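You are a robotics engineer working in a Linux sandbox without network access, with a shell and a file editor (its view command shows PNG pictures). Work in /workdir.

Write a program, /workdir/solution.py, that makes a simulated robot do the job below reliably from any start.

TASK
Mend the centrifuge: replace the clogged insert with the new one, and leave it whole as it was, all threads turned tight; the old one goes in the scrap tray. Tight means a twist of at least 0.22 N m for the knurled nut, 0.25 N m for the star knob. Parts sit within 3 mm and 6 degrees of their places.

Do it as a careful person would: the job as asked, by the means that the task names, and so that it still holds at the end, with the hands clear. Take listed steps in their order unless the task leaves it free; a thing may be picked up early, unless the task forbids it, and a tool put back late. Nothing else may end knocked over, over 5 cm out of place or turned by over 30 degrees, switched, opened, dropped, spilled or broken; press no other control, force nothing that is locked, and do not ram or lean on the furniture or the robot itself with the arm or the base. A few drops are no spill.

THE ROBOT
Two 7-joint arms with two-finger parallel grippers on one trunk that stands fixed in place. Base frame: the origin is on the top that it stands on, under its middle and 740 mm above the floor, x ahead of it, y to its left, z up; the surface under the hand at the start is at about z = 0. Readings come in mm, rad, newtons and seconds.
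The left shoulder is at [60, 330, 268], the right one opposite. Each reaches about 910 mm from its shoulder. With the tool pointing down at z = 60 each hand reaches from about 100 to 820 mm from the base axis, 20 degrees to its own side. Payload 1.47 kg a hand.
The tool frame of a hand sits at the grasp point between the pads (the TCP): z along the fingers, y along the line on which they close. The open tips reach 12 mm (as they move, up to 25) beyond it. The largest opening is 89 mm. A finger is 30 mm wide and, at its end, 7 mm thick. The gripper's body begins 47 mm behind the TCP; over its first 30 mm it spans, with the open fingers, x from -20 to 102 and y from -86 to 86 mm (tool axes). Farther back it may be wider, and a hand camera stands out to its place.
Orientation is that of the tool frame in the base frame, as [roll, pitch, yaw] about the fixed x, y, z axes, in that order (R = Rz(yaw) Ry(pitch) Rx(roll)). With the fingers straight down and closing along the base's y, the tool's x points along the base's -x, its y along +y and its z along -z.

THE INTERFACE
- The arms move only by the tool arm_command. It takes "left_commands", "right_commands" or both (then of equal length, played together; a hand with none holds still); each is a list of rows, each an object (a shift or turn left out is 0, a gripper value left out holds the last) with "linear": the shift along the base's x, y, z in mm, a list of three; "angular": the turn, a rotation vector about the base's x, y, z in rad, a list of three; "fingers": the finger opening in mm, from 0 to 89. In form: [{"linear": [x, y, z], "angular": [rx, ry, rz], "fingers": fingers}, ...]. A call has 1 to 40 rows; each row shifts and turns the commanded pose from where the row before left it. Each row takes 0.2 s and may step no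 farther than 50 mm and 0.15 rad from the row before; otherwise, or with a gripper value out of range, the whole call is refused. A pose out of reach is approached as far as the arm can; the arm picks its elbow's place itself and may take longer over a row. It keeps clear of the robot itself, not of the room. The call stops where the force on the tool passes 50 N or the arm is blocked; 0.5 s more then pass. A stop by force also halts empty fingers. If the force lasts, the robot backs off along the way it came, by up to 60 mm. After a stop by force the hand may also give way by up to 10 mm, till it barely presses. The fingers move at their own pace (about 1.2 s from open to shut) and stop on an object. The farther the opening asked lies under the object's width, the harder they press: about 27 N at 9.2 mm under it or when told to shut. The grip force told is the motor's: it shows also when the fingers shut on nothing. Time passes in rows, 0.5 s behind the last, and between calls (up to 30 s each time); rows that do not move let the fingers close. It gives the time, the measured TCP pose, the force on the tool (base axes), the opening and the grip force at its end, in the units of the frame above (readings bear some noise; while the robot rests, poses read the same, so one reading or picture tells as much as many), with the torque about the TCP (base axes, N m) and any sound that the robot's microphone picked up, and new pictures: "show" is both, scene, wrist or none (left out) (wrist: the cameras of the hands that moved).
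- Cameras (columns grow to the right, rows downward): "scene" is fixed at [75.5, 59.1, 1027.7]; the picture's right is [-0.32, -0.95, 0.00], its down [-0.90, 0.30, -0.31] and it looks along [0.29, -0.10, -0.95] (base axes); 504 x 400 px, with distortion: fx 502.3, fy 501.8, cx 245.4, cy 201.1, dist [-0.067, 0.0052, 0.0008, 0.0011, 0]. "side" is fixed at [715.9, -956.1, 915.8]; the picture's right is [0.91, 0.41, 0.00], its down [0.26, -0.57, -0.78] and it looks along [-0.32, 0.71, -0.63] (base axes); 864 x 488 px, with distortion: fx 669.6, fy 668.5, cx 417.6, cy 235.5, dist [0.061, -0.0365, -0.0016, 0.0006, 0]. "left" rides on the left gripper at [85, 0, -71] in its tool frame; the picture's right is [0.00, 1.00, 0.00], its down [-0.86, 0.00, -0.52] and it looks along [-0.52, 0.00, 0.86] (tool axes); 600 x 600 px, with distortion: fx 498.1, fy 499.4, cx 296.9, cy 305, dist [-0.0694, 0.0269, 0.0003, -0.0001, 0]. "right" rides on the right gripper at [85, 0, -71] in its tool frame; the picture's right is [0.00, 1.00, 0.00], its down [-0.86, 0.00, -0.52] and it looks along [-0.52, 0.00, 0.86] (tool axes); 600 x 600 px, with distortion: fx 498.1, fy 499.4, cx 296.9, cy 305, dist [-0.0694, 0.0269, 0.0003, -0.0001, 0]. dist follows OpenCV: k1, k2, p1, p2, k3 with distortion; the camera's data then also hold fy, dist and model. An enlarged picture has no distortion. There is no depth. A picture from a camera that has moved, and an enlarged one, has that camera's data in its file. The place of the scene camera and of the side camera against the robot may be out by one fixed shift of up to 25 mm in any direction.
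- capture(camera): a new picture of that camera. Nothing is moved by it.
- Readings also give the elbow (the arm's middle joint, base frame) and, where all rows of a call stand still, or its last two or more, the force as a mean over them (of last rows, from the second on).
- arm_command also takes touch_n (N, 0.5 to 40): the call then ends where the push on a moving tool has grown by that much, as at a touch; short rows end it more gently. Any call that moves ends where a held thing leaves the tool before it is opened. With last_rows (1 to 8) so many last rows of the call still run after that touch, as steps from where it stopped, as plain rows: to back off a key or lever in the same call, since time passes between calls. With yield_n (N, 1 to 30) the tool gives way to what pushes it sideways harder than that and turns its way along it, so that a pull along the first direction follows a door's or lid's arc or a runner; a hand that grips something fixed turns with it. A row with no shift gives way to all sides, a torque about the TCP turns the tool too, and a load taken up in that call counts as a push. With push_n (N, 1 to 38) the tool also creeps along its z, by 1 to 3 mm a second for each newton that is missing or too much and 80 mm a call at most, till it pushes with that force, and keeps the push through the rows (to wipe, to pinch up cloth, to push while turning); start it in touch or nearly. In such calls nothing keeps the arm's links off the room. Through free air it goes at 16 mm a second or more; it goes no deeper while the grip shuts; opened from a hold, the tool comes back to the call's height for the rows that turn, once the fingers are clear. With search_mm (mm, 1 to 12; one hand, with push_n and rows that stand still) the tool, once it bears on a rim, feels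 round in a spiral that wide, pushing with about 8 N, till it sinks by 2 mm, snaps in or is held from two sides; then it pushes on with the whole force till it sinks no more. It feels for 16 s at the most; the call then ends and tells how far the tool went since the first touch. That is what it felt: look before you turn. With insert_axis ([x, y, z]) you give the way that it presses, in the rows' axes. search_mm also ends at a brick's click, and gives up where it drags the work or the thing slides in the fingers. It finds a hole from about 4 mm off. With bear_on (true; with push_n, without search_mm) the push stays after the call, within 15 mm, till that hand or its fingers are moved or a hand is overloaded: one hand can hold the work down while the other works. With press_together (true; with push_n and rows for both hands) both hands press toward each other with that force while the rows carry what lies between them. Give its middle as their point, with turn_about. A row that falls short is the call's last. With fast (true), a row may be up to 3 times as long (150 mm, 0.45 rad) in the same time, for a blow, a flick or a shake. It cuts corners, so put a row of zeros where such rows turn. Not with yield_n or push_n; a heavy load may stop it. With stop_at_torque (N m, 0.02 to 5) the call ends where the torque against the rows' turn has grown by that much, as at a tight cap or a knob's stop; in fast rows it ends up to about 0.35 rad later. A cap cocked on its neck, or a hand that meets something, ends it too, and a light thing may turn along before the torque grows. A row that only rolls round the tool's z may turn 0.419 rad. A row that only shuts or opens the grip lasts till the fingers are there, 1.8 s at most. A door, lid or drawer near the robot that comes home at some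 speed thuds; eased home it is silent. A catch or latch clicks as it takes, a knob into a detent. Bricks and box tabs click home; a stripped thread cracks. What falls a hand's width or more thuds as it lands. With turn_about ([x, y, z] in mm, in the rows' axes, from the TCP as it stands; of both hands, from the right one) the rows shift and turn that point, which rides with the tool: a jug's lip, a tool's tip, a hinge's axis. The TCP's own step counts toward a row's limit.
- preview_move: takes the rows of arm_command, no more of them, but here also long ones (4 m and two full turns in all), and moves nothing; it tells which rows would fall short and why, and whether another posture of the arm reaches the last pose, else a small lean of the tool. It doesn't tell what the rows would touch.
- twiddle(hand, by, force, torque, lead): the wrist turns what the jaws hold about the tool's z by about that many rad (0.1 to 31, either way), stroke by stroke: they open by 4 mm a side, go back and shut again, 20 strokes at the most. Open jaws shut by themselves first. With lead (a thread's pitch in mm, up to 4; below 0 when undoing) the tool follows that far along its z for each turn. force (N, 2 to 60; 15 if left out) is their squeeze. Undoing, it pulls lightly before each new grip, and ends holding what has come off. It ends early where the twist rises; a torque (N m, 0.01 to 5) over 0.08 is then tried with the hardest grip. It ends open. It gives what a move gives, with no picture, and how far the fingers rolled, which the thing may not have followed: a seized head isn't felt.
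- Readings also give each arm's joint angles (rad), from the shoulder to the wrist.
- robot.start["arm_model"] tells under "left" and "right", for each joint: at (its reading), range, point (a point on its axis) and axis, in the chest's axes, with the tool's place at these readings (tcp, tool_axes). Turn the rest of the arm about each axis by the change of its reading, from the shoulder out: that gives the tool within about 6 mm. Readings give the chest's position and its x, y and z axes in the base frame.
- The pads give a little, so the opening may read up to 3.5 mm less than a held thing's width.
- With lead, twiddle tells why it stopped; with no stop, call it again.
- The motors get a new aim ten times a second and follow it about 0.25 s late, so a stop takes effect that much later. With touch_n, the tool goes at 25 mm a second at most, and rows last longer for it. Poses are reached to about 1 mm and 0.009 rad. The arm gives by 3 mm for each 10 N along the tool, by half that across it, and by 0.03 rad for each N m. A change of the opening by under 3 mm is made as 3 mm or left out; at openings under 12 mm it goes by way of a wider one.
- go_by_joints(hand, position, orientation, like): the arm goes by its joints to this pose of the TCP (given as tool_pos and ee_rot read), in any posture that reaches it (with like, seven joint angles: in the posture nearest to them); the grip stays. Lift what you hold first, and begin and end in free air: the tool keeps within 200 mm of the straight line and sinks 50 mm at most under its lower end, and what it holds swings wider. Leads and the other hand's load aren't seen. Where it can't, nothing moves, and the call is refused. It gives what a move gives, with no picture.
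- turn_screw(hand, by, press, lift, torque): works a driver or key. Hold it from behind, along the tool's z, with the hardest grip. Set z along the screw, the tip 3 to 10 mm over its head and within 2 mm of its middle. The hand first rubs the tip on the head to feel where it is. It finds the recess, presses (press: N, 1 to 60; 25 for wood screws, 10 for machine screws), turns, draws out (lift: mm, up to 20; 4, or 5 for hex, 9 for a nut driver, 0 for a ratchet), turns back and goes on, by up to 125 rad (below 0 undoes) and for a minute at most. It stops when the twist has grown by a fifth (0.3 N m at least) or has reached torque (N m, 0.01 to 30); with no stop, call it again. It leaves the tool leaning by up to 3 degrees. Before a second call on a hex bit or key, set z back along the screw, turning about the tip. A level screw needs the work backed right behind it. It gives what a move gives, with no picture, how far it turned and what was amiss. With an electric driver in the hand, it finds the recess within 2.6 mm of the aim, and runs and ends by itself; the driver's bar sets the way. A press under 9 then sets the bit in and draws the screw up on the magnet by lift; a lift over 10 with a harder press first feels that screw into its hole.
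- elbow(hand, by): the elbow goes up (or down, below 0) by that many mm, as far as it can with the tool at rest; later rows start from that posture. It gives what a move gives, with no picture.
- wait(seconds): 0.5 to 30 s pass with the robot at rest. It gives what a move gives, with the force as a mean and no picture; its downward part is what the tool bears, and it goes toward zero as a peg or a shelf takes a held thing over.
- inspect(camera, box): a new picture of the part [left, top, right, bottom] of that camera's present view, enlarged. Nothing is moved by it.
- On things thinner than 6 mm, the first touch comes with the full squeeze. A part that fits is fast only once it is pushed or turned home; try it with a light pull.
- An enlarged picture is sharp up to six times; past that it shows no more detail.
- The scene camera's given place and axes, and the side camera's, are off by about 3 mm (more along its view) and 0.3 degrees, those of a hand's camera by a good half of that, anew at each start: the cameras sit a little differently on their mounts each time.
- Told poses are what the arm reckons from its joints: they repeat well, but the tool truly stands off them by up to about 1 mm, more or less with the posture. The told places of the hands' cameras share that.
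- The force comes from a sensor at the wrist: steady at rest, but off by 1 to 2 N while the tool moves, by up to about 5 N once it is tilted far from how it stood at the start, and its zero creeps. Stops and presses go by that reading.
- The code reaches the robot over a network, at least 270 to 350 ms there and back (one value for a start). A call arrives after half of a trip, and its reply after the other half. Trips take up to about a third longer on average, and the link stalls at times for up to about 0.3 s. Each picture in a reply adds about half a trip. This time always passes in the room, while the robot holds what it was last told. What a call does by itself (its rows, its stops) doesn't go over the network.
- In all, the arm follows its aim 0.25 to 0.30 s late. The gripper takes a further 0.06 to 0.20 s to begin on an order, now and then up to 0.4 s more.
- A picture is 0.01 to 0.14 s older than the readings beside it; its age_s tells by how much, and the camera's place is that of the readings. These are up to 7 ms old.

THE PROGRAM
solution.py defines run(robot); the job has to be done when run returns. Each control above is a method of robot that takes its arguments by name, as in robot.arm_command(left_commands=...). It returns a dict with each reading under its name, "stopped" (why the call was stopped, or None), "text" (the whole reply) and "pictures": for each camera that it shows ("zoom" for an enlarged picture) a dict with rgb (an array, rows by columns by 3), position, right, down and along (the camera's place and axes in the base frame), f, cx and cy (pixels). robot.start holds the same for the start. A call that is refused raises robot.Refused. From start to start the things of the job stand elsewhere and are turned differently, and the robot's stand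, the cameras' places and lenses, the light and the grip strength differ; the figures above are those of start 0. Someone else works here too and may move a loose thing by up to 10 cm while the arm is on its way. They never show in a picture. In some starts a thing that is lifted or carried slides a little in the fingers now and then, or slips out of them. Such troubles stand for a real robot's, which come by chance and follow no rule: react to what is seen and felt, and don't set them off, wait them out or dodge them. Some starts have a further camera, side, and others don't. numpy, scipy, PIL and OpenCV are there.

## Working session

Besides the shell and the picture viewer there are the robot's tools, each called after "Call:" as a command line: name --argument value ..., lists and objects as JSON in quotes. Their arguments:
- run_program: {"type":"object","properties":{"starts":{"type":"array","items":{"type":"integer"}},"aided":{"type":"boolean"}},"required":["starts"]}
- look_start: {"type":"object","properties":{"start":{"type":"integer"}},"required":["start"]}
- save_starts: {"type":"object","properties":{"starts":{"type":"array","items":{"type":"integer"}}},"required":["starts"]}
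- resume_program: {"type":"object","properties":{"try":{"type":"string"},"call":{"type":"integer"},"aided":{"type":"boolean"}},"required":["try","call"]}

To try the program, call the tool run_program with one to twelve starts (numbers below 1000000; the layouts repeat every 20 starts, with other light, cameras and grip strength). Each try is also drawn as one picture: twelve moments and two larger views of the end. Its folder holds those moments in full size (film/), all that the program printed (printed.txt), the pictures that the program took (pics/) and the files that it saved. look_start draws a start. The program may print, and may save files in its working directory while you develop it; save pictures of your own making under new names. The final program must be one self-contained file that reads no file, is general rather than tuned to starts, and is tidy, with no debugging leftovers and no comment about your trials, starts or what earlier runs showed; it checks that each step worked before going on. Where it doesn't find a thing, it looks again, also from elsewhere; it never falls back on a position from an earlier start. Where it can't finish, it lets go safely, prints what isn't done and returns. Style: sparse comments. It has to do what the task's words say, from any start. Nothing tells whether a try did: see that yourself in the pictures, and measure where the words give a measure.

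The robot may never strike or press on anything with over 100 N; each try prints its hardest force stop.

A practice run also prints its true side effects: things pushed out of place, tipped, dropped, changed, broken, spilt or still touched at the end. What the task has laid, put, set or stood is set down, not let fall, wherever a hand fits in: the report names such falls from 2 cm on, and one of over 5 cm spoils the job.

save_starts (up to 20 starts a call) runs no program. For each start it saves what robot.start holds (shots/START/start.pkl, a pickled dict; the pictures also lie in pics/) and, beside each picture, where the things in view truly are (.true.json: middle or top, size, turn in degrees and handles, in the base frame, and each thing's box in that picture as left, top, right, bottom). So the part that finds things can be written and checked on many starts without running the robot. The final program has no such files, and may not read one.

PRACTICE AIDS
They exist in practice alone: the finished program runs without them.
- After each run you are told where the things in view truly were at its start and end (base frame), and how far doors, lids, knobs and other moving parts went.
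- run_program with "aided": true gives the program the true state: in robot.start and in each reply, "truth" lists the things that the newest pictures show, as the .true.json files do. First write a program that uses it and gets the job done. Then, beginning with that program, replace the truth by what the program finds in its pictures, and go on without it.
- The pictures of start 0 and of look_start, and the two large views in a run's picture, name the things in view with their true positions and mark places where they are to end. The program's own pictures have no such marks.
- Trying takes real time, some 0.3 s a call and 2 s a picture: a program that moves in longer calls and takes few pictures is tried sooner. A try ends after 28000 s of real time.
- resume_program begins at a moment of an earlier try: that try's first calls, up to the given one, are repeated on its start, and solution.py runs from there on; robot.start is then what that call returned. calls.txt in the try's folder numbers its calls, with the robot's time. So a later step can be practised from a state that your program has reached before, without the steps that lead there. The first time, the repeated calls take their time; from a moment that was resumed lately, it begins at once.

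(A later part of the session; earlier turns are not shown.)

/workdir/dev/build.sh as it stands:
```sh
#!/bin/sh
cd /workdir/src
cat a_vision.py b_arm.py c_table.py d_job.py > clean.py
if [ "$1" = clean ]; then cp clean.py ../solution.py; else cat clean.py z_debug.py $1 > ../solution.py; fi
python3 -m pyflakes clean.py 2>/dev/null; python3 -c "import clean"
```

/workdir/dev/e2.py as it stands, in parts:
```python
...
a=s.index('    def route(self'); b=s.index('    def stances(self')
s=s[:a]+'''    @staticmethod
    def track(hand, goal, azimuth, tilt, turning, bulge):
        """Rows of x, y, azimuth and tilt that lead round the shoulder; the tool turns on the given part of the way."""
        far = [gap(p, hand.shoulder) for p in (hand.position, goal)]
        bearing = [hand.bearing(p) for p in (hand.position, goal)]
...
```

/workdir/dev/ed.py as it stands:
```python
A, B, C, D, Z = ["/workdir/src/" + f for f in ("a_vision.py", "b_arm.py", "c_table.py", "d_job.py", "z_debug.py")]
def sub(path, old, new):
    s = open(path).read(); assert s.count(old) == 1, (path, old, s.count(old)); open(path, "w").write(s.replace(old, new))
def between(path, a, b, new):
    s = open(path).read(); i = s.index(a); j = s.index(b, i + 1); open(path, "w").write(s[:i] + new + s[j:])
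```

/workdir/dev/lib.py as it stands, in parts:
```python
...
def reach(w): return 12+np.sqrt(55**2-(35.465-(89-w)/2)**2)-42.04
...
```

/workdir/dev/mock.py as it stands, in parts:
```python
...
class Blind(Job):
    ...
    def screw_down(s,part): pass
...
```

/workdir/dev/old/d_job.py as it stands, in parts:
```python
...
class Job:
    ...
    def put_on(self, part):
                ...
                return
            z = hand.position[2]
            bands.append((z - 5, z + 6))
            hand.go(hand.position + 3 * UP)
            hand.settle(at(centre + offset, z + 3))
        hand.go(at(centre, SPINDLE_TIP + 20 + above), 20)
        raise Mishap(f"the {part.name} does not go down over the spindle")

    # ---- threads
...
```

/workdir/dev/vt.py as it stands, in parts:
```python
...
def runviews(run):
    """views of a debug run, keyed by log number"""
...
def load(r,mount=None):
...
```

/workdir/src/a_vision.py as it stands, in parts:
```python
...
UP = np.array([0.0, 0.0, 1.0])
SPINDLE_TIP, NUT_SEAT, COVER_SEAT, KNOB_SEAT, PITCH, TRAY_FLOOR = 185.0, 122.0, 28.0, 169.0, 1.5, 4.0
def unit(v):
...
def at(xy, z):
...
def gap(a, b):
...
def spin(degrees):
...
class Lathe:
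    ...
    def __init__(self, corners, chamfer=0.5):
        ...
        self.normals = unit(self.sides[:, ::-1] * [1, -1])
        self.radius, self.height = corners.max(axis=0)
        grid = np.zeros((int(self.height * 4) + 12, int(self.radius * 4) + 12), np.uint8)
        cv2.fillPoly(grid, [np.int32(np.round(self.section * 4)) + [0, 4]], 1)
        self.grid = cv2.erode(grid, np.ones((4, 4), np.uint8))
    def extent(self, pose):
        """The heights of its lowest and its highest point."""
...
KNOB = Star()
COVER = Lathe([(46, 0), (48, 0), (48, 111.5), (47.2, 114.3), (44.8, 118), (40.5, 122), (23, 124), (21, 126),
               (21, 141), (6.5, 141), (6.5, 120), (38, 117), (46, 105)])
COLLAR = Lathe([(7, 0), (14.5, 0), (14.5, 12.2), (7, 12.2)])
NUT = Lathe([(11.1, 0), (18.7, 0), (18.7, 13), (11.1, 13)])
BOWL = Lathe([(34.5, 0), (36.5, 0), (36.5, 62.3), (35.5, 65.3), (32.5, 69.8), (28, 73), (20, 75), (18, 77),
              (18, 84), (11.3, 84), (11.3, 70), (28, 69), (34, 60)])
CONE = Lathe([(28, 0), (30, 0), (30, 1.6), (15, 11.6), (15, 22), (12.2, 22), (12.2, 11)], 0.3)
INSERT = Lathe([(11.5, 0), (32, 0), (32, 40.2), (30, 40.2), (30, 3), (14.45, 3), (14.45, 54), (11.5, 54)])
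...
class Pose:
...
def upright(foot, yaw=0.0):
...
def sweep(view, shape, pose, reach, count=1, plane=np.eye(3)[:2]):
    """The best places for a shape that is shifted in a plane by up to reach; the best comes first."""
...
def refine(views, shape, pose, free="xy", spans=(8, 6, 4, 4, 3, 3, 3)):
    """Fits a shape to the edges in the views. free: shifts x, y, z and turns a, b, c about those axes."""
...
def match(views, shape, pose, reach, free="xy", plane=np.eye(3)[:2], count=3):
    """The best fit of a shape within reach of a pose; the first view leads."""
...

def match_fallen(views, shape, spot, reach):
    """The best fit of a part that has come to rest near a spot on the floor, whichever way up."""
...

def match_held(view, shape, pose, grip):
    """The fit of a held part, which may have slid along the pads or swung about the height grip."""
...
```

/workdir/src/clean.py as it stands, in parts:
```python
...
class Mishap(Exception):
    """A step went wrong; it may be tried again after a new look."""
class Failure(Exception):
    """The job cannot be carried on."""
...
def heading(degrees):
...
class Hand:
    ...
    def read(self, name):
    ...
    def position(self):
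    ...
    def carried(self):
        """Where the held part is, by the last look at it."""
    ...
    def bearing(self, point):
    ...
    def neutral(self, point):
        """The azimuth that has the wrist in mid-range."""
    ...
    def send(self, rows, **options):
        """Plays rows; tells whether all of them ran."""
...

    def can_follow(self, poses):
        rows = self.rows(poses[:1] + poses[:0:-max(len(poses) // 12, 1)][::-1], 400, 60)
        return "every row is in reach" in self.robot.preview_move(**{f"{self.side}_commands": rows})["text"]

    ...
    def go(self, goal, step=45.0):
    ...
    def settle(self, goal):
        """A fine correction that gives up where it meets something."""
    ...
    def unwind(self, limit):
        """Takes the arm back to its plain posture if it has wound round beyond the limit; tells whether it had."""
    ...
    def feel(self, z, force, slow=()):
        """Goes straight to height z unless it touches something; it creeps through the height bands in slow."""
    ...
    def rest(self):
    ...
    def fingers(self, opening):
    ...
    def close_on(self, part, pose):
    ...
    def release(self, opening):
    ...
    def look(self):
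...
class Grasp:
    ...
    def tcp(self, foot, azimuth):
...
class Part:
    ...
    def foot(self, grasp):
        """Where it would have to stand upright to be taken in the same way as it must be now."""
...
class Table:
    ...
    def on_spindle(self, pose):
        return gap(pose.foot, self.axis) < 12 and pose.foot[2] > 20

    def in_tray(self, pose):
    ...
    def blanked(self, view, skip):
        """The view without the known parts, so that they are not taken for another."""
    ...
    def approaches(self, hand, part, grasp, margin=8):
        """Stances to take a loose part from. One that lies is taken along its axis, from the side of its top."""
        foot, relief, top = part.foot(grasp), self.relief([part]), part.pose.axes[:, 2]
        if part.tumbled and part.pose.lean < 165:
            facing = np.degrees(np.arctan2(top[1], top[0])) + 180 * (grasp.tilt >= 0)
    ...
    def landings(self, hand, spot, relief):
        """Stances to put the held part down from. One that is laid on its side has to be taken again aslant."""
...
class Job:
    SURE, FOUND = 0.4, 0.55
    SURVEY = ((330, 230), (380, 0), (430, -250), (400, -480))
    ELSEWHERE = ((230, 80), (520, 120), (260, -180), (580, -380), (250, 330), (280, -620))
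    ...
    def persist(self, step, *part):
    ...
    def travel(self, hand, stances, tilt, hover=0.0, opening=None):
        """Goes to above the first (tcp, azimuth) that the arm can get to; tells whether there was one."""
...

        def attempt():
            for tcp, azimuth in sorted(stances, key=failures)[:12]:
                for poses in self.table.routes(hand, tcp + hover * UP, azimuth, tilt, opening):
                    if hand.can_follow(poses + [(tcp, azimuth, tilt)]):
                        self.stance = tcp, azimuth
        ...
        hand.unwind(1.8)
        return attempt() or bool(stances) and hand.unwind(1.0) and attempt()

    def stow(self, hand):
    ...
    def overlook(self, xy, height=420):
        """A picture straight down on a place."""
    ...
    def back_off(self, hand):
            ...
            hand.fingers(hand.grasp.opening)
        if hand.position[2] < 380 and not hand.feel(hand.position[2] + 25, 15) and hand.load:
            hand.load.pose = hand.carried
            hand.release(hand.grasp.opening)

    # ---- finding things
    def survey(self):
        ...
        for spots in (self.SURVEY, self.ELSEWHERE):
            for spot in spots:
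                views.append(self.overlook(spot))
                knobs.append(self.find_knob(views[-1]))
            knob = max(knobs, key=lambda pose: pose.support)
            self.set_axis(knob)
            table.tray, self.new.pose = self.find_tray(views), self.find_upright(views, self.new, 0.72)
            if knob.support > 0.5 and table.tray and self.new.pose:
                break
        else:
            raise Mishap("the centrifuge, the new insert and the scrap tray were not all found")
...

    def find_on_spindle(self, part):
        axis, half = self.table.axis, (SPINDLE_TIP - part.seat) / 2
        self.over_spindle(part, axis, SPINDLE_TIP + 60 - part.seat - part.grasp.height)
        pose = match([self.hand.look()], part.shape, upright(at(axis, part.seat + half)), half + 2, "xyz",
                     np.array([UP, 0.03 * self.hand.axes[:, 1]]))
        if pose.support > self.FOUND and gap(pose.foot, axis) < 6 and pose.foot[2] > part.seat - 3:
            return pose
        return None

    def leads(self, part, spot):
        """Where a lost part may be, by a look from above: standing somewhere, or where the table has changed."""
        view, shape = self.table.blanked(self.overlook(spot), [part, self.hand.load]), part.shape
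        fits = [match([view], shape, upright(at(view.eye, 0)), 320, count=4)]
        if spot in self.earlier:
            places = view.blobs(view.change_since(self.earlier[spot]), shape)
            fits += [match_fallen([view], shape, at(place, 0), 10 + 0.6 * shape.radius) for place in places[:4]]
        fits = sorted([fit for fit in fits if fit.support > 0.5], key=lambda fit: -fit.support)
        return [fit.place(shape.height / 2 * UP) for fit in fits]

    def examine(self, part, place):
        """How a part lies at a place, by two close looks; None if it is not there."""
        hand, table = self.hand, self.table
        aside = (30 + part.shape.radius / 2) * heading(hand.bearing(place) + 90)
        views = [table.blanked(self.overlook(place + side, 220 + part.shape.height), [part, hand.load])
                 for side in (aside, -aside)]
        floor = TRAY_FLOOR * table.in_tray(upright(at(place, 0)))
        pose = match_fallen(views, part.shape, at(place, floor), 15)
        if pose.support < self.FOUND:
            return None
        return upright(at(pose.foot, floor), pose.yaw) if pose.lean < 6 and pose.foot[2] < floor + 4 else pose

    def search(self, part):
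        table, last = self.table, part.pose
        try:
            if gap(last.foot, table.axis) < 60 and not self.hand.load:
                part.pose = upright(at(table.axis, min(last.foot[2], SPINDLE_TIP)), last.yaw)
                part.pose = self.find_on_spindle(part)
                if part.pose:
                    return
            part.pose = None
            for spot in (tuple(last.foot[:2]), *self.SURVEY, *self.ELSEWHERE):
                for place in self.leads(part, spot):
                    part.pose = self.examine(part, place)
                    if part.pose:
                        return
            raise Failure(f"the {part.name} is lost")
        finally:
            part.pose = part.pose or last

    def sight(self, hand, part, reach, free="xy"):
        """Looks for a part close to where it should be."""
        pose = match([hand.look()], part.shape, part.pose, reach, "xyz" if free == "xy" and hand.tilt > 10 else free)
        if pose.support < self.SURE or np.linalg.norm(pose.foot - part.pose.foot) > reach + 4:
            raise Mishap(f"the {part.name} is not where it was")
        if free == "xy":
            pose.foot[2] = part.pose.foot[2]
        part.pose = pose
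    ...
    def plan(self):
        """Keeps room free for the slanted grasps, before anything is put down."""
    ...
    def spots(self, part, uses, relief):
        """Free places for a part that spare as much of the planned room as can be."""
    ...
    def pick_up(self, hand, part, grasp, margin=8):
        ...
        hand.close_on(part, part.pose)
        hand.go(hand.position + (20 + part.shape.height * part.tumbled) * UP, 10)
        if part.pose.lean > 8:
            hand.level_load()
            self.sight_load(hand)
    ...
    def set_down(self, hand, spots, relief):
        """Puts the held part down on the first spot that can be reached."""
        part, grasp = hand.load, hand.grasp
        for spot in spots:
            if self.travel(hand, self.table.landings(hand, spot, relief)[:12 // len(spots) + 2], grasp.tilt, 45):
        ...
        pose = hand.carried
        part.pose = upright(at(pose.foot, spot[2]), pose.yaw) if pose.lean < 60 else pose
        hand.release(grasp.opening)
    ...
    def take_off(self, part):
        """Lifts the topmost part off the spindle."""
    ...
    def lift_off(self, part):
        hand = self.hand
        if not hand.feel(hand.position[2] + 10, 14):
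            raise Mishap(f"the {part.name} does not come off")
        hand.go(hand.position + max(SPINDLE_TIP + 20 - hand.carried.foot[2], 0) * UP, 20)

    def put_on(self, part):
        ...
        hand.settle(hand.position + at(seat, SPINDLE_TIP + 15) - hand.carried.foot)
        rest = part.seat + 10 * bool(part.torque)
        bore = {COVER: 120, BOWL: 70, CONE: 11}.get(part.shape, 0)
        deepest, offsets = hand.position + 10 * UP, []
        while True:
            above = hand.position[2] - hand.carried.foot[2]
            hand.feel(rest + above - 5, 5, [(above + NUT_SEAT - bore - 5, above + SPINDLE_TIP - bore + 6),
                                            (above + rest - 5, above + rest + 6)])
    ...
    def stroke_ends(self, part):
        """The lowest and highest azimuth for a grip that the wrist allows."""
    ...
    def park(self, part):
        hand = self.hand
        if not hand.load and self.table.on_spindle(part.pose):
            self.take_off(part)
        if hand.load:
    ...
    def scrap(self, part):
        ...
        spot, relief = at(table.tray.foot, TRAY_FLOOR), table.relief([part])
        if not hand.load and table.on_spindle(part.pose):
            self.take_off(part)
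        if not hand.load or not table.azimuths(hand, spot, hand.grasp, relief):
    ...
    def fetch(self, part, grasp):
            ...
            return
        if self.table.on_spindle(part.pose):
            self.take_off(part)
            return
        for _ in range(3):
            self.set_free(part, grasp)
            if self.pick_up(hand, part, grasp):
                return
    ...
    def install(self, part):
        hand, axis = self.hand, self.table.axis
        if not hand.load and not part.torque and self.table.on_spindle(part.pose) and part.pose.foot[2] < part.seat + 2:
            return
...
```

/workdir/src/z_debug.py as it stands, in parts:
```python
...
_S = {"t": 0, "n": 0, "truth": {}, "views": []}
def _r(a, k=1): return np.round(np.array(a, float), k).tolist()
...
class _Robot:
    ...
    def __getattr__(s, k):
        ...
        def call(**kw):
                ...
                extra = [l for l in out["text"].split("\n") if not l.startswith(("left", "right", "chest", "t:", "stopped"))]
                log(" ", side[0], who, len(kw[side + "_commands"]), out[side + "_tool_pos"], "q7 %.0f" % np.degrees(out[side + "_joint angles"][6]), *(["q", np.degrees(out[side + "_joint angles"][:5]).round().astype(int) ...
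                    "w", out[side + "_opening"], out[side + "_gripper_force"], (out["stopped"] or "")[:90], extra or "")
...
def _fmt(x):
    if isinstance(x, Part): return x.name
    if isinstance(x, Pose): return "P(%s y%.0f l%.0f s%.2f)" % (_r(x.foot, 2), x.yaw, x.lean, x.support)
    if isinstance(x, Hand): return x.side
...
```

```bash
cd /workdir/dev && cp ../src/d_job.py old/d_job_023.py && cp ../src/c_table.py old/c_table_023.py && cp ../src/a_vision.py old/a_vision_023.py && cp ../src/b_arm.py old/b_arm_023.py && cat > /tmp/e3.py <<'EOF'
from ed import *
sub(A, '''        self.radius, self.height = corners.max(axis=0)
''', '''        self.radius, self.height = corners.max(axis=0)
        self.mouth = min((r, z) for r, z in corners if r > 1)[1]  # the height at which its bore begins
''')
between(A, 'def match_fallen(', 'def match_held(', '''def leanings(shape, lean):
    return [Rotation.from_euler("zyz", [turn, lean, toward], degrees=True).as_matrix()
            for toward, turn in product(range(0, 360, 15) if lean % 180 else [0], shape.turns[::2])]


def match_any(views, shape, poses, reach):
    """Free fits from those of the poses that do best within reach."""
    guesses = sorted([guess for pose in poses for guess in sweep(views[0], shape, pose, reach)], key=lambda g: -g.support)
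    return [refine(views, shape, guess, "xyzabc", (10, 8, 8, 6, 6, 4, 4, 3, 3, 3)) for guess in guesses[:3]]


def match_fallen(views, shape, spot, reach):
    """The best fit of a part that has come to rest near a spot on the floor, whichever way up."""
    fits = []
    for lean in (0, 30, 90) if shape in (NUT, COLLAR) else (0, 30, 90, 130, 180):
        poses = [Pose(spot - at(axes[:, 2] * shape.height / 2, shape.extent(Pose(np.zeros(3), axes))[0]), axes)
                 for axes in leanings(shape, lean)]
        for fit in match_any(views, shape, poses, reach):
            sunk = spot[2] - shape.extent(fit)[0]
            if sunk > 2:
                fit = refine(views, shape, replace(fit, foot=fit.foot + sunk * UP))
            hub = shape is KNOB and fit.lean > 165  # its outline alone would pass for an upright knob's
            fits.append((fit.support - 0.03 * max(sunk - 2, 0) + 0.02 * (fit.lean < 10) + 0.1 * hub, fit))
    return max(fits or [(0, upright(spot))], key=lambda entry: entry[0])[1]


def match_hanging(views, shape, hook):
    """Fits of a part that has caught askew with the mouth of its bore near a point."""
    return [fit for lean in (8, 22, 38) for fit in
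            match_any(views, shape, [Pose(hook - shape.mouth * axes[:, 2], axes) for axes in leanings(shape, lean)], 14)]


''')
sub(D, '''        bore = {COVER: 120, BOWL: 70, CONE: 11}.get(part.shape, 0)
''', '')
sub(D, '''        rest = part.seat + 10 * bool(part.torque)
''', '''        rest, mouth = part.seat + 10 * bool(part.torque), part.shape.mouth
''')
sub(D, '''(above + NUT_SEAT - bore - 5, above + SPINDLE_TIP - bore + 6)''', '''(above + NUT_SEAT - mouth - 5, above + SPINDLE_TIP - mouth + 6)''')
between(D, '    def find_on_spindle(', '    def leads(', '''    def find_on_spindle(self, part):
        """The best fit of a part that slid down the spindle, or caught on its tip or its shoulder."""
        hand, axis, views = self.hand, self.table.axis, []
        for roll in (-45, 45):
            if not self.travel(hand, [(at(axis, SPINDLE_TIP + 60), hand.neutral(axis) + roll)], 0.0, opening=89):
                raise Mishap("no view of the spindle can be reached")
            hand.rest()
            views.append(hand.look())
        half = (SPINDLE_TIP - part.seat) / 2
        fits = [match(views, part.shape, upright(at(axis, part.seat + half)), half + 2, "xyz",
                      np.array([UP, 0.03 * hand.axes[:, 1]]))]
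        for level in (SPINDLE_TIP, NUT_SEAT + 10):
            if level > part.seat + part.shape.mouth:
                fits += [fit for fit in match_hanging(views, part.shape, at(axis, level)) if fit.lean > 6]
        fits = [fit for fit in fits if self.table.on_spindle(fit) and fit.foot[2] > part.seat - 3]
        return max(fits, key=lambda fit: fit.support - 0.03 * (fit.lean > 6), default=upright(axis))

''')
between(D, '    def examine(', '    def sight(', '''    def examine(self, part, place):
        """The best fit of a part at a place, by two close looks."""
        hand, table = self.hand, self.table
        aside = (30 + part.shape.radius / 2) * heading(hand.bearing(place) + 90)
        views = [table.blanked(self.overlook(place + side, 220 + part.shape.height), [part, hand.load])
                 for side in (aside, -aside)]
        floor = TRAY_FLOOR * table.in_tray(upright(at(place, 0)))
        pose = match_fallen(views, part.shape, at(place, floor), 15)
        if pose.lean < 6 and pose.foot[2] < floor + 4:
            return Pose(at(pose.foot, floor), spin(pose.yaw), pose.support)
        return pose

    def sightings(self, part):
        """Yields fits of a lost part, from the likeliest place to the last."""
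        last = part.pose
        if gap(last.foot, self.table.axis) < 60 and not self.hand.load:
            part.pose = upright(at(self.table.axis, min(last.foot[2], SPINDLE_TIP)), last.yaw)
            yield self.find_on_spindle(part)
        else:
            part.pose = None
        for spot in (tuple(last.foot[:2]), *self.SURVEY, *self.ELSEWHERE):
            for place in self.leads(part, spot):
                yield self.examine(part, place)

    def search(self, part):
        best = replace(part.pose, support=self.FOUND)
        try:
            for pose in self.sightings(part):
                best = max(best, pose, key=lambda fit: fit.support)
                if best.support > self.PLAIN:
                    break
        finally:
            part.pose = best
        if best.support == self.FOUND:
            raise Failure(f"the {part.name} is lost")

''')
sub(D, '''    SURE, FOUND = 0.4, 0.55
''', '''    SURE, FOUND, PLAIN = 0.4, 0.55, 0.65  # edge support: where a part is expected, anywhere, and beyond doubt
''')
sub(C, '''        return gap(pose.foot, self.axis) < 12 and pose.foot[2] > 20
''', '''        return gap(pose.foot, self.axis) < 45 and pose.foot[2] > 20

    def stacked(self, pose):
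        return gap(pose.foot, self.axis) < 8 and pose.foot[2] > 20 and pose.lean < 6
''')
s = open(D).read()
s = s.replace('''        if not hand.load and self.table.on_spindle(part.pose):
            self.take_off(part)''', '''        if not hand.load and self.table.stacked(part.pose):
            self.take_off(part)''')
s = s.replace('''        if not hand.load and table.on_spindle(part.pose):
            self.take_off(part)''', '''        if not hand.load and table.stacked(part.pose):
            self.take_off(part)''')
s = s.replace('''        if self.table.on_spindle(part.pose):
            self.take_off(part)''', '''        if self.table.stacked(part.pose):
            self.take_off(part)''')
s = s.replace('not part.torque and self.table.on_spindle(part.pose) and', 'not part.torque and self.table.stacked(part.pose) and')
open(D, 'w').write(s)
sub(D, '''        hand.go(hand.position + (20 + part.shape.height * part.tumbled) * UP, 10)
        if part.pose.lean > 8:
''', '''        if self.table.on_spindle(part.pose):
            self.lift_off(part)
        else:
            hand.go(hand.position + (20 + part.shape.height * part.tumbled) * UP, 10)
        if part.pose.lean > 8:
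''')
sub(D, '''        if not hand.feel(hand.position[2] + 10, 14):
            raise Mishap(f"the {part.name} does not come off")
        hand.go(hand.position + max(SPINDLE_TIP + 20 - hand.carried.foot[2], 0) * UP, 20)
''', '''        clear = hand.position[2] + max(SPINDLE_TIP + 20 - part.shape.extent(hand.carried)[0], 12)
        if not hand.feel(clear if part.pose.lean > 6 else hand.position[2] + 10, 14):
            raise Mishap(f"the {part.name} does not come off")
        hand.go(at(hand.position, clear), 20)
''')
sub(C, '''        if part.tumbled and part.pose.lean < 165:''', '''        if 10 < part.pose.lean < 165:''')
sub(C, '''One that lies is taken along its axis, from the side of its top.''', '''One that leans or lies is taken along its axis, from its top's side.''')
# the way out
sub(B, '''    def can_follow(self, poses):
        rows = self.rows(poses[:1] + poses[:0:-max(len(poses) // 12, 1)][::-1], 400, 60)
''', '''    def can_follow(self, poses, *more):
        rows = self.rows(poses[:1] + poses[:0:-max(len(poses) // 12, 1)][::-1] + list(more), 400, 60)
''')
sub(D, '''        def attempt():
''', '''        def attempt(way_out):
''')
sub(D, '''hand.can_follow(poses + [(tcp, azimuth, tilt)]):''', '''hand.can_follow(poses, (tcp, azimuth, tilt), (at(tcp, max(tcp[2], way_out)), azimuth, tilt)):''')
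sub(D, '''        return attempt() or bool(stances) and hand.unwind(1.0) and attempt()
''', '''        return attempt(260) or attempt(0) or bool(stances) and hand.unwind(1.0) and attempt(0)
''')
sub(D, '''        for spot in spots:
            if self.travel(hand, self.table.landings(hand, spot, relief)[:12 // len(spots) + 2], grasp.tilt, 45):
                break
        else:
            raise Mishap(f"there is no way to put the {part.name} down")

        def height():
            return min(part.shape.extent(hand.carried)[0], hand.position[2] - grasp.height + grasp.low) - spot[2]
''', '''        stances = [stance for spot in spots for stance in self.table.landings(hand, spot, relief)[:12 // len(spots)]]
        if not self.travel(hand, stances, grasp.tilt, 45):
            raise Mishap(f"there is no way to put the {part.name} down")

        def height():
            return min(part.shape.extent(hand.carried)[0], hand.position[2] - grasp.height + grasp.low) - floor
''')
sub(D, '''        part, grasp = hand.load, hand.grasp
        stances =''', '''        part, grasp, floor = hand.load, hand.grasp, spots[0][2]
        stances =''')
sub(D, '''upright(at(pose.foot, spot[2]), pose.yaw) if pose.lean < 60''', '''upright(at(pose.foot, floor), pose.yaw) if pose.lean < 60''')
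sub(D, '''        if hand.position[2] < 380 and not hand.feel(hand.position[2] + 25, 15) and hand.load:
            hand.load.pose = hand.carried
            hand.release(hand.grasp.opening)
''', '''        z = hand.position[2]
        if z < 380 and not hand.feel(z + 25, 15) and hand.load:
            hand.load.pose = hand.carried
            hand.release(hand.grasp.opening)
        elif z < 380 and hand.position[2] < z + 15:
            hand.settle(hand.position + [20, 30 * hand.sign, 0])  # out from under the other arm
''')
EOF
PYTHONPATH=. python3 /tmp/e3.py && ./build.sh && grep -n "on_spindle" ../src/clean.py && cat > t28.py <<'EOF'
from vt import *
import time
d,V=runviews('023_start67'); v=load(V[119]); t=time.process_time()
for f in match_hanging([v],COLLAR,at(d['axis'],185)): print(f.place(6*UP).round(1),round(f.lean),round(f.support,2))
print(time.process_time()-t, [s.mouth for s in (KNOB,COVER,COLLAR,NUT,BOWL,CONE,INSERT)])
EOF
python3 t28.py
```

```text
900:    def on_spindle(self, pose):
936:            if part.pose and part not in skip and (spindle or not self.on_spindle(part.pose)):
941:                    relief.lift(Relief.within(end, shape.radius + 2 + (0 if self.on_spindle(pose) else stray)), round(top))
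1250:    def find_on_spindle(self, part):
1264:        fits = [fit for fit in fits if self.table.on_spindle(fit) and fit.foot[2] > part.seat - 3]
1294:            yield self.find_on_spindle(part)
1347:            if other is not part and not table.on_spindle(other.pose) and gap(other.pose.foot, view.eye) < 170:
1403:        if self.table.on_spindle(part.pose):
[324.3 -45.4 188.2] 8 0.32
[325.3 -43.4 190.1] 11 0.34
[324.6 -47.9 188.6] 13 0.31
[317.2 -49.  186.9] 33 0.34
[311.6 -47.9 193.3] 24 0.3
[324.7 -48.1 188.7] 21 0.33
[313.8 -49.9 186. ] 39 0.57
[319.2 -50.8 182.1] 36 0.41
[314.6 -42.  190.1] 39 0.39
2.58659269 [np.float64(0.0), np.float64(120.0), np.float64(0.0), np.float64(0.0), np.float64(70.0), np.float64(11.0), np.float64(0.0)]
```

```bash
cd /workdir && cat > src/z_exp2.py <<'EOF'


_S["cap_t"] = 1750
_print = print
def print(*a):
    if a[0] == "t": _print(*a)
    log("PRINT", *a)
def _yaw(self, part):
    self.hand.look(); return _S["truth"].get(part.name, {}).get("yaw")
def _ramp(self, part, step, n, tag):
    hand = self.hand; out = [(hand.read("ft_torque")[2].item(), _yaw(self, part))]
    for i in range(n):
        hand.send([{"angular": [0, 0, np.radians(step)]}, {}]); hand.azimuth += step; hand.aim = spin(step) @ hand.aim
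        out.append((hand.read("ft_torque")[2].item(), _yaw(self, part)))
    log("RAMP", tag, part.name, " ".join("%.2f/%s" % o for o in out))
_un, _roll, _done = Job.unscrew, Hand.roll, set()
def _unscrew(self, part):
    hand = self.hand
    if part not in _done:
        _done.add(part)
        def grip(end):
            hand.release(part.grasp.opening); hand.roll(self.stroke_ends(part)[end] - hand.azimuth)
            hand.settle(part.grasp.tcp(at(self.table.axis, part.pose.foot[2]), 0)); hand.close_on(part, part.pose)
        def roll(h, degrees, *a, **k):
            out = _roll(h, degrees, *a, **k)
            if h.load: log("YAW", part.name, "roll %.0f" % degrees, out, "Tz", h.read("ft_torque")[2], _yaw(self, part))
            return out
        log("YAW", part.name, "built", _yaw(self, part))
        grip(0); _ramp(self, part, 1.5, 7, "undo-built")
        for rep in range(3):
            hand.roll(100, 0.4); part.pose = hand.carried
            Hand.roll = roll
            try: self.screw_down(part)
            finally: Hand.roll = _roll
            hand.release(part.grasp.opening); log("YAW", part.name, "final", _yaw(self, part))
            grip(0); _ramp(self, part, -1.5 if rep < 2 else 1.5, 7, "tighten" if rep < 2 else "undo")
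        part.pose = hand.carried; hand.release(part.grasp.opening)
    _un(self, part)
Job.unscrew = _unscrew
_dropped = set()
def _drop(self, part):
    hand, table = self.hand, self.table
    rng = _S.setdefault("rng", np.random.default_rng(int(abs(table.axis).sum() * 1000)))
    _dropped.add(part)
    v = unit(np.r_[rng.normal(size=2), 0])
    off = rng.uniform(0.2, 1.0) * min(0.5 * part.shape.radius, 13)
    hand.settle(hand.position + at(table.axis + off * v, 205) - hand.carried.foot)
    z = SPINDLE_TIP - part.shape.mouth + rng.uniform(4, 25)
    hand.feel(hand.position[2] + z - hand.carried.foot[2], 3)
    part.pose = hand.carried
    hand.load = None
    hand.fingers(hand.grasp.width + 14); hand.rest()
    log("DROP", part.name, "off %.1f z %.0f" % (off, z))
    raise Mishap("DROP")
def _tell(what, part):
    t = _S["truth"].get(part.name)
    log("TELL", what, part.name, "est", _r(part.pose.place(part.shape.height / 2 * UP), 0), "l%.0f s%.2f" % (part.pose.lean, part.pose.support), "true", t and (t["centre"], t["tilt"]))
_sd, _po, _se, _fs = Job.set_down, Job.put_on, Job.search, Job.find_on_spindle
def _set_down(self, hand, spots, relief):
    if hand.load not in _dropped and hand is self.hand and gap(hand.carried.foot, self.table.axis) < 10: _drop(self, hand.load)
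    part = hand.load
    _sd(self, hand, spots, relief); _tell("put", part)
def _search(self, part):
    _se(self, part); _tell("found", part)
def _find(self, part):
    out = _fs(self, part); _tell("spindle", replace(part, pose=out)); return out
Job.set_down, Job.search, Job.find_on_spindle = _set_down, _search, _find
def _exp(self):
    self.stow(self.helper); self.persist(self.survey); self.plan()
    for verb, step, part in self.steps[:7]:
        try: self.persist(step, part); log("DONE", part.name)
        except Failure as e:
            log("FAILED", part.name, e)
            if self.hand.load: self.hand.release(89)
            if self.helper.load: self.helper.release(89)
            if self.table.on_spindle(part.pose): return
Job.run = _exp
EOF
dev/build.sh z_exp2.py && python3 -c "import solution" && cd dev && python3 mock.py | tail -3
```

```text
fit       outer cover     2.0 | 1.9 1.9 1.9 1.9 1.9 1.9 2.6 1.5 1.9 1.9 1.9 1.9 2.3 1.9 2.9 1.8 1.9 2.0 2.3 1.9
fit       star knob       1.9 | 2.0 2.0 2.0 1.7 1.6 2.0 1.8 1.6 1.6 2.0 1.6 1.7 1.7 2.0 1.7 1.6 1.6 3.6 2.6 1.6
sum 29.9 time 477 cpu 5 [0, 1, 2, 3, 4, 5, 6, 7, 8, 9, 10, 11, 12, 13, 14, 15, 16, 17, 18, 19]
```

Call:
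run_program --starts '[0,1,2,4,5,6,7,8,9,10,14,18]' --aided true

```text
start 0: the program ran to its end; ended at 1752 s after 1047 calls; force stops 0; side effects: spin sleeve on the floor; picture: runs/024_start0/film.png
truly, at the start (base frame, mm): new insert middle [356.0, 94.0, 27.0], turned 122.0 degrees; outer cover middle [370.0, -50.0, 99.0], turned -90.0 degrees; star knob middle [370.0, -50.0, 180.0], turned -90.0 degrees; scrap tray top [283.0, -279.0, 4.0], turned -51.0 degrees; leaflet middle [618.0, 104.0, 133.0], turned -73.0 degrees; scrap tray middle [283.0, -279.0, 15.0], turned -51.0 degrees
truly, at the end (base frame, mm): new insert middle [328.0, 130.0, 27.0], turned 152.0 degrees; separator cone middle [386.0, 110.0, 11.0], turned -17.0 degrees; rotor cover middle [451.0, -401.0, 42.0], turned 114.0 degrees; outer cover middle [496.0, -245.0, 71.0], turned -124.0 degrees; knurled nut middle [199.0, -75.0, 7.0], turned 11.0 degrees; star knob middle [166.0, 243.0, 11.0], turned -126.0 degrees; clogged insert middle [370.0, -50.0, 67.0], turned -90.0 degrees; scrap tray top [283.0, -279.0, 4.0], turned -51.0 degrees; leaflet middle [618.0, 104.0, 133.0], turned -73.0 degrees
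t 1751.8

start 1: the program ran to its end; ended at 1758 s after 1002 calls; force stops 0; side effects: none; picture: runs/024_start1/film.png
truly, at the start (base frame, mm): new insert middle [207.0, 212.0, 27.0], turned -10.0 degrees; outer cover middle [370.0, 50.0, 99.0], turned -90.0 degrees; star knob middle [370.0, 50.0, 180.0], turned -90.0 degrees; scrap tray top [391.0, -257.0, 4.0], turned -90.0 degrees; leaflet middle [562.0, 333.0, 133.0], turned -81.0 degrees; scrap tray middle [391.0, -257.0, 15.0], turned -90.0 degrees
truly, at the end (base frame, mm): new insert middle [207.0, 212.0, 27.0], turned -10.0 degrees; rotor cover middle [370.0, 50.0, 80.0], turned -90.0 degrees; thrust collar middle [608.0, -542.0, 15.0], turned -70.0 degrees; outer cover middle [554.0, -102.0, 71.0], turned -121.0 degrees; knurled nut middle [370.0, 50.0, 128.0], turned -90.0 degrees; star knob middle [224.0, -124.0, 11.0], turned 6.0 degrees; scrap tray top [390.0, -263.0, 4.0], turned -92.0 degrees; scrap tray middle [390.0, -263.0, 15.0], turned -92.0 degrees
t 1755.8

start 2: the program ran to its end; ended at 730 s after 383 calls; force stops 0; side effects: none; picture: runs/024_start2/film.png
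truly, at the start (base frame, mm): new insert middle [216.0, 128.0, 27.0], turned -12.0 degrees; outer cover middle [320.0, 100.0, 99.0], turned -90.0 degrees; star knob middle [320.0, 100.0, 180.0], turned -90.0 degrees; scrap tray top [166.0, -114.0, 4.0], turned -94.0 degrees
truly, at the end (base frame, mm): new insert middle [216.0, 128.0, 27.0], turned -12.0 degrees; outer cover middle [304.0, 104.0, 126.0], turned -93.0 degrees; star knob middle [450.0, -123.0, 11.0], turned -18.0 degrees; scrap tray top [166.0, -114.0, 4.0], turned -94.0 degrees
t 729.2

start 4: the program ran to its end; ended at 543 s after 293 calls; force stops 0; side effects: none; picture: runs/024_start4/film.png
truly, at the start (base frame, mm): new insert middle [411.0, 277.0, 27.0], turned -63.0 degrees; outer cover middle [370.0, 150.0, 99.0], turned -90.0 degrees; star knob middle [370.0, 150.0, 180.0], turned -90.0 degrees; scrap tray top [193.0, -173.0, 4.0], turned -58.0 degrees; leaflet middle [610.0, 280.0, 133.0], turned -87.0 degrees
truly, at the end (base frame, mm): new insert middle [411.0, 277.0, 27.0], turned -63.0 degrees; outer cover middle [370.0, 150.0, 99.0], turned -90.0 degrees; star knob middle [245.0, -83.0, 21.0], turned 126.0 degrees; scrap tray top [192.0, -174.0, 4.0], turned -58.0 degrees; fuse stand middle [305.0, -765.0, 8.0], turned -90.0 degrees
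t 542.6

start 5: the program ran to its end; ended at 1758 s after 983 calls; force stops 0; side effects: none; picture: runs/024_start5/film.png
truly, at the start (base frame, mm): new insert middle [344.0, 223.0, 27.0], turned -112.0 degrees; outer cover middle [370.0, 50.0, 99.0], turned -90.0 degrees; star knob middle [370.0, 50.0, 180.0], turned -90.0 degrees; scrap tray top [275.0, -177.0, 4.0], turned -63.0 degrees
truly, at the end (base frame, mm): new insert middle [344.0, 223.0, 27.0], turned -112.0 degrees; rotor cover middle [370.0, 50.0, 80.0], turned -90.0 degrees; thrust collar middle [370.0, 51.0, 141.0], turned -102.0 degrees; outer cover middle [574.0, -25.0, 71.0], turned -112.0 degrees; knurled nut middle [370.0, 50.0, 128.0], turned -90.0 degrees; star knob middle [463.0, -153.0, 11.0], turned -152.0 degrees; scrap tray top [275.0, -177.0, 4.0], turned -63.0 degrees; scrap tray middle [275.0, -177.0, 15.0], turned -63.0 degrees
t 1756.2

start 6: the program ran to its end; ended at 1388 s after 817 calls; force stops 0; side effects: none; picture: runs/024_start6/film.png
truly, at the start (base frame, mm): new insert middle [207.0, 267.0, 27.0], turned -109.0 degrees; outer cover middle [320.0, 100.0, 99.0], turned -90.0 degrees; star knob middle [320.0, 100.0, 180.0], turned -90.0 degrees; scrap tray top [317.0, -233.0, 4.0], turned -109.0 degrees; leaflet middle [582.0, 223.0, 133.0], turned -89.0 degrees; scrap tray middle [317.0, -233.0, 15.0], turned -109.0 degrees
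truly, at the end (base frame, mm): new insert middle [207.0, 267.0, 27.0], turned -109.0 degrees; separator cone middle [320.0, 100.0, 96.0], turned -90.0 degrees; rotor cover middle [320.0, 102.0, 153.0], turned -87.0 degrees; thrust collar middle [400.0, -74.0, 6.0], turned -69.0 degrees; outer cover middle [530.0, -152.0, 71.0], turned -125.0 degrees; knurled nut middle [150.0, 150.0, 7.0], turned -65.0 degrees; star knob middle [197.0, 61.0, 11.0], turned 82.0 degrees; clogged insert middle [320.0, 100.0, 67.0], turned -90.0 degrees; scrap tray top [317.0, -233.0, 4.0], turned -109.0 degrees
t 1387.1

start 7: the program ran to its end; ended at 1754 s after 1016 calls; force stops 0; side effects: none; picture: runs/024_start7/film.png
truly, at the start (base frame, mm): new insert middle [182.0, 80.0, 27.0], turned -126.0 degrees; outer cover middle [320.0, -50.0, 99.0], turned -90.0 degrees; star knob middle [320.0, -50.0, 180.0], turned -90.0 degrees; scrap tray top [225.0, -388.0, 4.0], turned -114.0 degrees; leaflet middle [531.0, 244.0, 133.0], turned -85.0 degrees
truly, at the end (base frame, mm): new insert middle [182.0, 80.0, 27.0], turned -126.0 degrees; rotor cover middle [320.0, -50.0, 80.0], turned -90.0 degrees; thrust collar middle [324.0, 72.0, 6.0], turned -73.0 degrees; outer cover middle [180.0, -107.0, 71.0], turned -173.0 degrees; knurled nut middle [320.0, -50.0, 138.0], turned 116.0 degrees; star knob middle [326.0, -224.0, 11.0], turned -38.0 degrees; scrap tray top [207.0, -409.0, 4.0], turned -104.0 degrees; scrap tray middle [207.0, -409.0, 15.0], turned -104.0 degrees; rotor liner box middle [610.0, -470.0, 35.0], turned -76.0 degrees
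t 1751.8

start 8: the program ran to its end; ended at 1754 s after 973 calls; force stops 0; side effects: none; picture: runs/024_start8/film.png
truly, at the start (base frame, mm): new insert middle [204.0, 110.0, 27.0], turned -2.0 degrees; outer cover middle [370.0, -100.0, 99.0], turned -90.0 degrees; star knob middle [370.0, -100.0, 180.0], turned -90.0 degrees; scrap tray top [218.0, -439.0, 4.0], turned -74.0 degrees; leaflet middle [568.0, 159.0, 133.0], turned -91.0 degrees
truly, at the end (base frame, mm): new insert middle [204.0, 110.0, 27.0], turned -2.0 degrees; rotor cover middle [370.0, -100.0, 80.0], turned -90.0 degrees; thrust collar middle [208.0, -115.0, 6.0], turned -119.0 degrees; outer cover middle [557.0, -226.0, 71.0], turned -141.0 degrees; knurled nut middle [370.0, -100.0, 138.0], turned 131.0 degrees; star knob middle [25.0, -72.0, 11.0], turned -147.0 degrees; scrap tray top [218.0, -439.0, 4.0], turned -74.0 degrees
t 1752.5

start 9: the program ran to its end; ended at 1754 s after 1034 calls; force stops 0; side effects: spin nut on the floor; picture: runs/024_start9/film.png
truly, at the start (base frame, mm): new insert middle [273.0, 214.0, 27.0], turned 60.0 degrees; outer cover middle [370.0, 0.0, 99.0], turned -90.0 degrees; star knob middle [370.0, 0.0, 180.0], turned -90.0 degrees; scrap tray top [314.0, -299.0, 4.0], turned -114.0 degrees
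truly, at the end (base frame, mm): new insert middle [273.0, 214.0, 27.0], turned 60.0 degrees; rotor cover middle [370.0, 0.0, 80.0], turned -90.0 degrees; thrust collar middle [573.0, -65.0, 6.0], turned -124.0 degrees; outer cover middle [554.0, -250.0, 71.0], turned -130.0 degrees; star knob middle [426.0, -175.0, 11.0], turned 23.0 degrees; scrap tray top [304.0, -314.0, 4.0], turned -123.0 degrees; scrap tray middle [304.0, -314.0, 15.0], turned -123.0 degrees; rotor liner box middle [660.0, -420.0, 35.0], turned -76.0 degrees
t 1752.6

start 10: the program ran to its end; ended at 1310 s after 761 calls; force stops 0; side effects: none; picture: runs/024_start10/film.png
truly, at the start (base frame, mm): new insert middle [240.0, 353.0, 27.0], turned 111.0 degrees; outer cover middle [370.0, 150.0, 99.0], turned -90.0 degrees; star knob middle [370.0, 150.0, 180.0], turned -90.0 degrees; scrap tray top [206.0, -173.0, 4.0], turned -112.0 degrees; leaflet middle [615.0, 297.0, 133.0], turned -93.0 degrees
truly, at the end (base frame, mm): new insert middle [240.0, 353.0, 27.0], turned 111.0 degrees; separator cone middle [370.0, 150.0, 96.0], turned -89.0 degrees; rotor cover middle [371.0, 150.0, 153.0], turned -91.0 degrees; thrust collar middle [327.0, 41.0, 6.0], turned 94.0 degrees; outer cover middle [497.0, -296.0, 71.0], turned 171.0 degrees; knurled nut middle [180.0, 148.0, 7.0], turned -97.0 degrees; star knob middle [406.0, 26.0, 11.0], turned 1.0 degrees; clogged insert middle [370.0, 150.0, 67.0], turned -90.0 degrees; scrap tray top [206.0, -173.0, 4.0], turned -112.0 degrees; fuse stand middle [305.0, -765.0, 8.0], turned -90.0 degrees
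t 1309.5

start 14: the program ran to its end; ended at 1100 s after 641 calls; force stops 0; side effects: none; picture: runs/024_start14/film.png
truly, at the start (base frame, mm): new insert middle [320.0, 116.0, 27.0], turned 49.0 degrees; outer cover middle [320.0, 0.0, 99.0], turned -90.0 degrees; star knob middle [320.0, 0.0, 180.0], turned -90.0 degrees; scrap tray top [361.0, -240.0, 4.0], turned -86.0 degrees; leaflet middle [524.0, 216.0, 133.0], turned -92.0 degrees
truly, at the end (base frame, mm): new insert middle [381.0, 174.0, 27.0], turned -10.0 degrees; rotor cover middle [320.0, 0.0, 80.0], turned -90.0 degrees; thrust collar middle [176.0, 83.0, 6.0], turned 154.0 degrees; outer cover middle [319.0, -454.0, 71.0], turned 178.0 degrees; knurled nut middle [-4.0, 147.0, 7.0], turned 104.0 degrees; star knob middle [321.0, 332.0, 11.0], turned 46.0 degrees; scrap tray top [361.0, -240.0, 4.0], turned -86.0 degrees; fuse stand middle [255.0, -915.0, 8.0], turned -90.0 degrees
t 1099.3

start 18: the program ran to its end; ended at 1751 s after 1050 calls; force stops 0; side effects: none; picture: runs/024_start18/film.png
truly, at the start (base frame, mm): new insert middle [185.0, 274.0, 27.0], turned -128.0 degrees; outer cover middle [320.0, 100.0, 99.0], turned -90.0 degrees; star knob middle [320.0, 100.0, 180.0], turned -90.0 degrees; scrap tray top [149.0, -143.0, 4.0], turned -118.0 degrees; leaflet middle [524.0, 282.0, 133.0], turned -89.0 degrees
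truly, at the end (base frame, mm): new insert middle [185.0, 274.0, 27.0], turned -128.0 degrees; rotor cover middle [320.0, 100.0, 80.0], turned -90.0 degrees; thrust collar middle [429.0, 90.0, 15.0], turned -43.0 degrees; outer cover middle [528.0, -93.0, 71.0], turned 170.0 degrees; knurled nut middle [320.0, 100.0, 138.0], turned 143.0 degrees; star knob middle [129.0, 7.0, 21.0], turned 58.0 degrees; scrap tray top [149.0, -143.0, 4.0], turned -118.0 degrees; rotor liner box middle [610.0, -320.0, 35.0], turned -76.0 degrees
t 1750.8
```

```bash
cd /workdir/runs; for s in 0 6 10; do echo == $s; grep -h "YAW\|RAMP" 024_start$s/log.txt | cut -d' ' -f3- | sed 's/star knob/K/;s/knurled nut/N/;s/YAW //;s/\.0\b//g' | awk '/^[KN] roll/{printf "%s%s/%s/%s ",$3,($4=="True"?"":"!"),$6,$7;next}{print}' ; done
```

```text
== 0
K built -90
RAMP undo-built K 0.04/-90 -0.09/-89 -0.05/-87 -0.06/-86 -0.07/-84 0.04/-82 0.03/-81 -0.04/-80
-240!/-0.31/-95 -240!/0/-96 -13/0.85/-106 K final -107
RAMP tighten K -0.06/-107 0.52/-107 0.88/-108 0.77/-110 0.99/-111 0.33/-112 0.52/-113 1.08/-114
-240!/-0.3/-95 -240!/-0.3/-96 -13/0.71/-107 K final -107
RAMP tighten K 0.23/-107 0.90/-108 0.92/-109 0.88/-111 0.94/-112 0.65/-113 1.10/-113 0.73/-114
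-240!/-0.31/-95 -240!/-0.24/-100 -13/1.04/-111 K final -111
RAMP undo K -0.14/-111 -0.52/-111 -0.41/-110 -0.81/-109 -0.48/-108 -0.60/-106 -0.59/-104 -0.53/-103
N built -90
RAMP undo-built N -0.04/-90 -0.17/-89 -0.17/-87 -0.15/-86 0.06/-84 -0.09/-83 0.03/-81 0.01/-80
-300!/-0.21/-90 -300!/-0.16/-95 -60/0.36/-100 N final -100
RAMP tighten N 0.05/-100 0.16/-100 0.21/-100 0.35/-100 0.41/-101 0.29/-101 0.24/-101 0.28/-101
-300!/-0.26/-91 -300!/-0.33/-97 -60/0.38/-100 N final -100
RAMP tighten N 0.02/-100 0.20/-100 0.32/-100 0.36/-100 0.42/-100 0.27/-100 0.34/-100 0.22/-101
-300!/-0.12/-85 -300!/-0.23/-92 -60/0.37/-100 N final -100
RAMP undo N 0.06/-100 -0.51/-100 -0.38/-100 -0.32/-100 -0.31/-100 -0.26/-99 -0.36/-99 -0.27/-99
== 6
K built -90
RAMP undo-built K 0.04/-90 -0.14/-89 -0.05/-87 -0.05/-86 -0.07/-84 0.00/-83 -0.02/-81 0.04/-80
-240!/-0.28/-95 -300!/0.01/-96 -13/0.61/-107 K final -107
RAMP tighten K 0.55/-107 0.83/-108 0.29/-109 0.54/-110 0.53/-111 1.10/-112 0.70/-113 1.10/-114
-240!/-0.19/-96 -240!/0/-99 -13/0.97/-109 K final -110
RAMP tighten K -0.11/-110 0.68/-110 0.56/-111 0.97/-112 0.83/-113 1.15/-114 0.81/-115 1.09/-115
-300!/-0.3/-96 -240!/-0.28/-96 -13/0.81/-108 K final -108
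RAMP undo K 0.02/-108 -0.11/-108 -0.67/-107 -0.47/-106 -0.63/-105 -0.49/-103 -0.40/-101 -0.29/-99
N built -90
RAMP undo-built N -0.02/-90 -0.15/-89 -0.13/-87 -0.13/-86 -0.08/-85 -0.05/-83 0.04/-81 -0.03/-80
-300!/-0.25/-92 -300!/-0.22/-91 -60/0.32/-100 N final -100
RAMP tighten N 0.11/-100 0.22/-100 0.26/-100 0.39/-101 0.23/-101 0.42/-101 0.47/-101 0.40/-101
-300!/-0.2/-92 -300!/-0.09/-91 -60/0.38/-100 N final -100
RAMP tighten N 0.07/-100 0.19/-100 0.22/-100 0.40/-100 0.33/-100 0.46/-101 0.45/-101 0.37/-101
-300!/-0.19/-89 -300!/-0.21/-91 -60/0.36/-100 N final -100
RAMP undo N -0.06/-100 -0.36/-100 -0.40/-100 -0.26/-100 -0.25/-99 -0.25/-99 -0.28/-99 -0.13/-99
== 10
K built -90
RAMP undo-built K 0.01/-90 -0.14/-89 -0.04/-87 -0.03/-86 -0.03/-84 -0.02/-82 0.03/-81 -0.03/-80
-240!/-0.27/-96 -240!/-0.18/-96 -13/0.78/-107 K final -107
RAMP tighten K -0.13/-107 0.38/-108 0.70/-109 0.48/-110 0.59/-111 0.95/-112 0.98/-113 1.09/-114
-240!/-0.27/-96 -240!/-0.37/-97 -13/0.71/-108 K final -108
RAMP tighten K 0.24/-108 0.60/-108 0.59/-109 0.99/-111 1.06/-112 0.89/-112 0.82/-113 1.08/-114
-240!/-0.18/-95 -240!/-0.19/-97 -13/0.83/-107 K final -107
RAMP undo K 0.21/-107 -0.42/-107 -0.68/-106 -0.53/-105 -0.60/-103 -0.53/-102 -0.48/-100 -0.35/-98
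N built -90
RAMP undo-built N -0.01/-90 -0.11/-89 -0.13/-87 -0.13/-86 -0.10/-84 -0.04/-83 -0.05/-81 0.03/-80
-300!/-0.27/-92 -300!/-0.3/-93 -60/0.07/-100 N final -100
RAMP tighten N 0.03/-100 0.19/-100 0.07/-100 0.13/-100 0.27/-100 0.34/-100 0.36/-100 0.36/-100
-300!/-0.19/-89 -300!/-0.11/-91 -60/0.11/-100 N final -100
RAMP tighten N 0.00/-100 0.21/-100 0.19/-100 -0.03/-100 0.25/-100 0.20/-100 0.38/-100 0.38/-100
-300!/-0.27/-94 -300!/-0.2/-93 -60/0.1/-100 N final -100
RAMP undo N -0.09/-100 -0.26/-100 -0.34/-100 -0.30/-100 -0.21/-100 -0.19/-100 -0.10/-100 -0.10/-100
```

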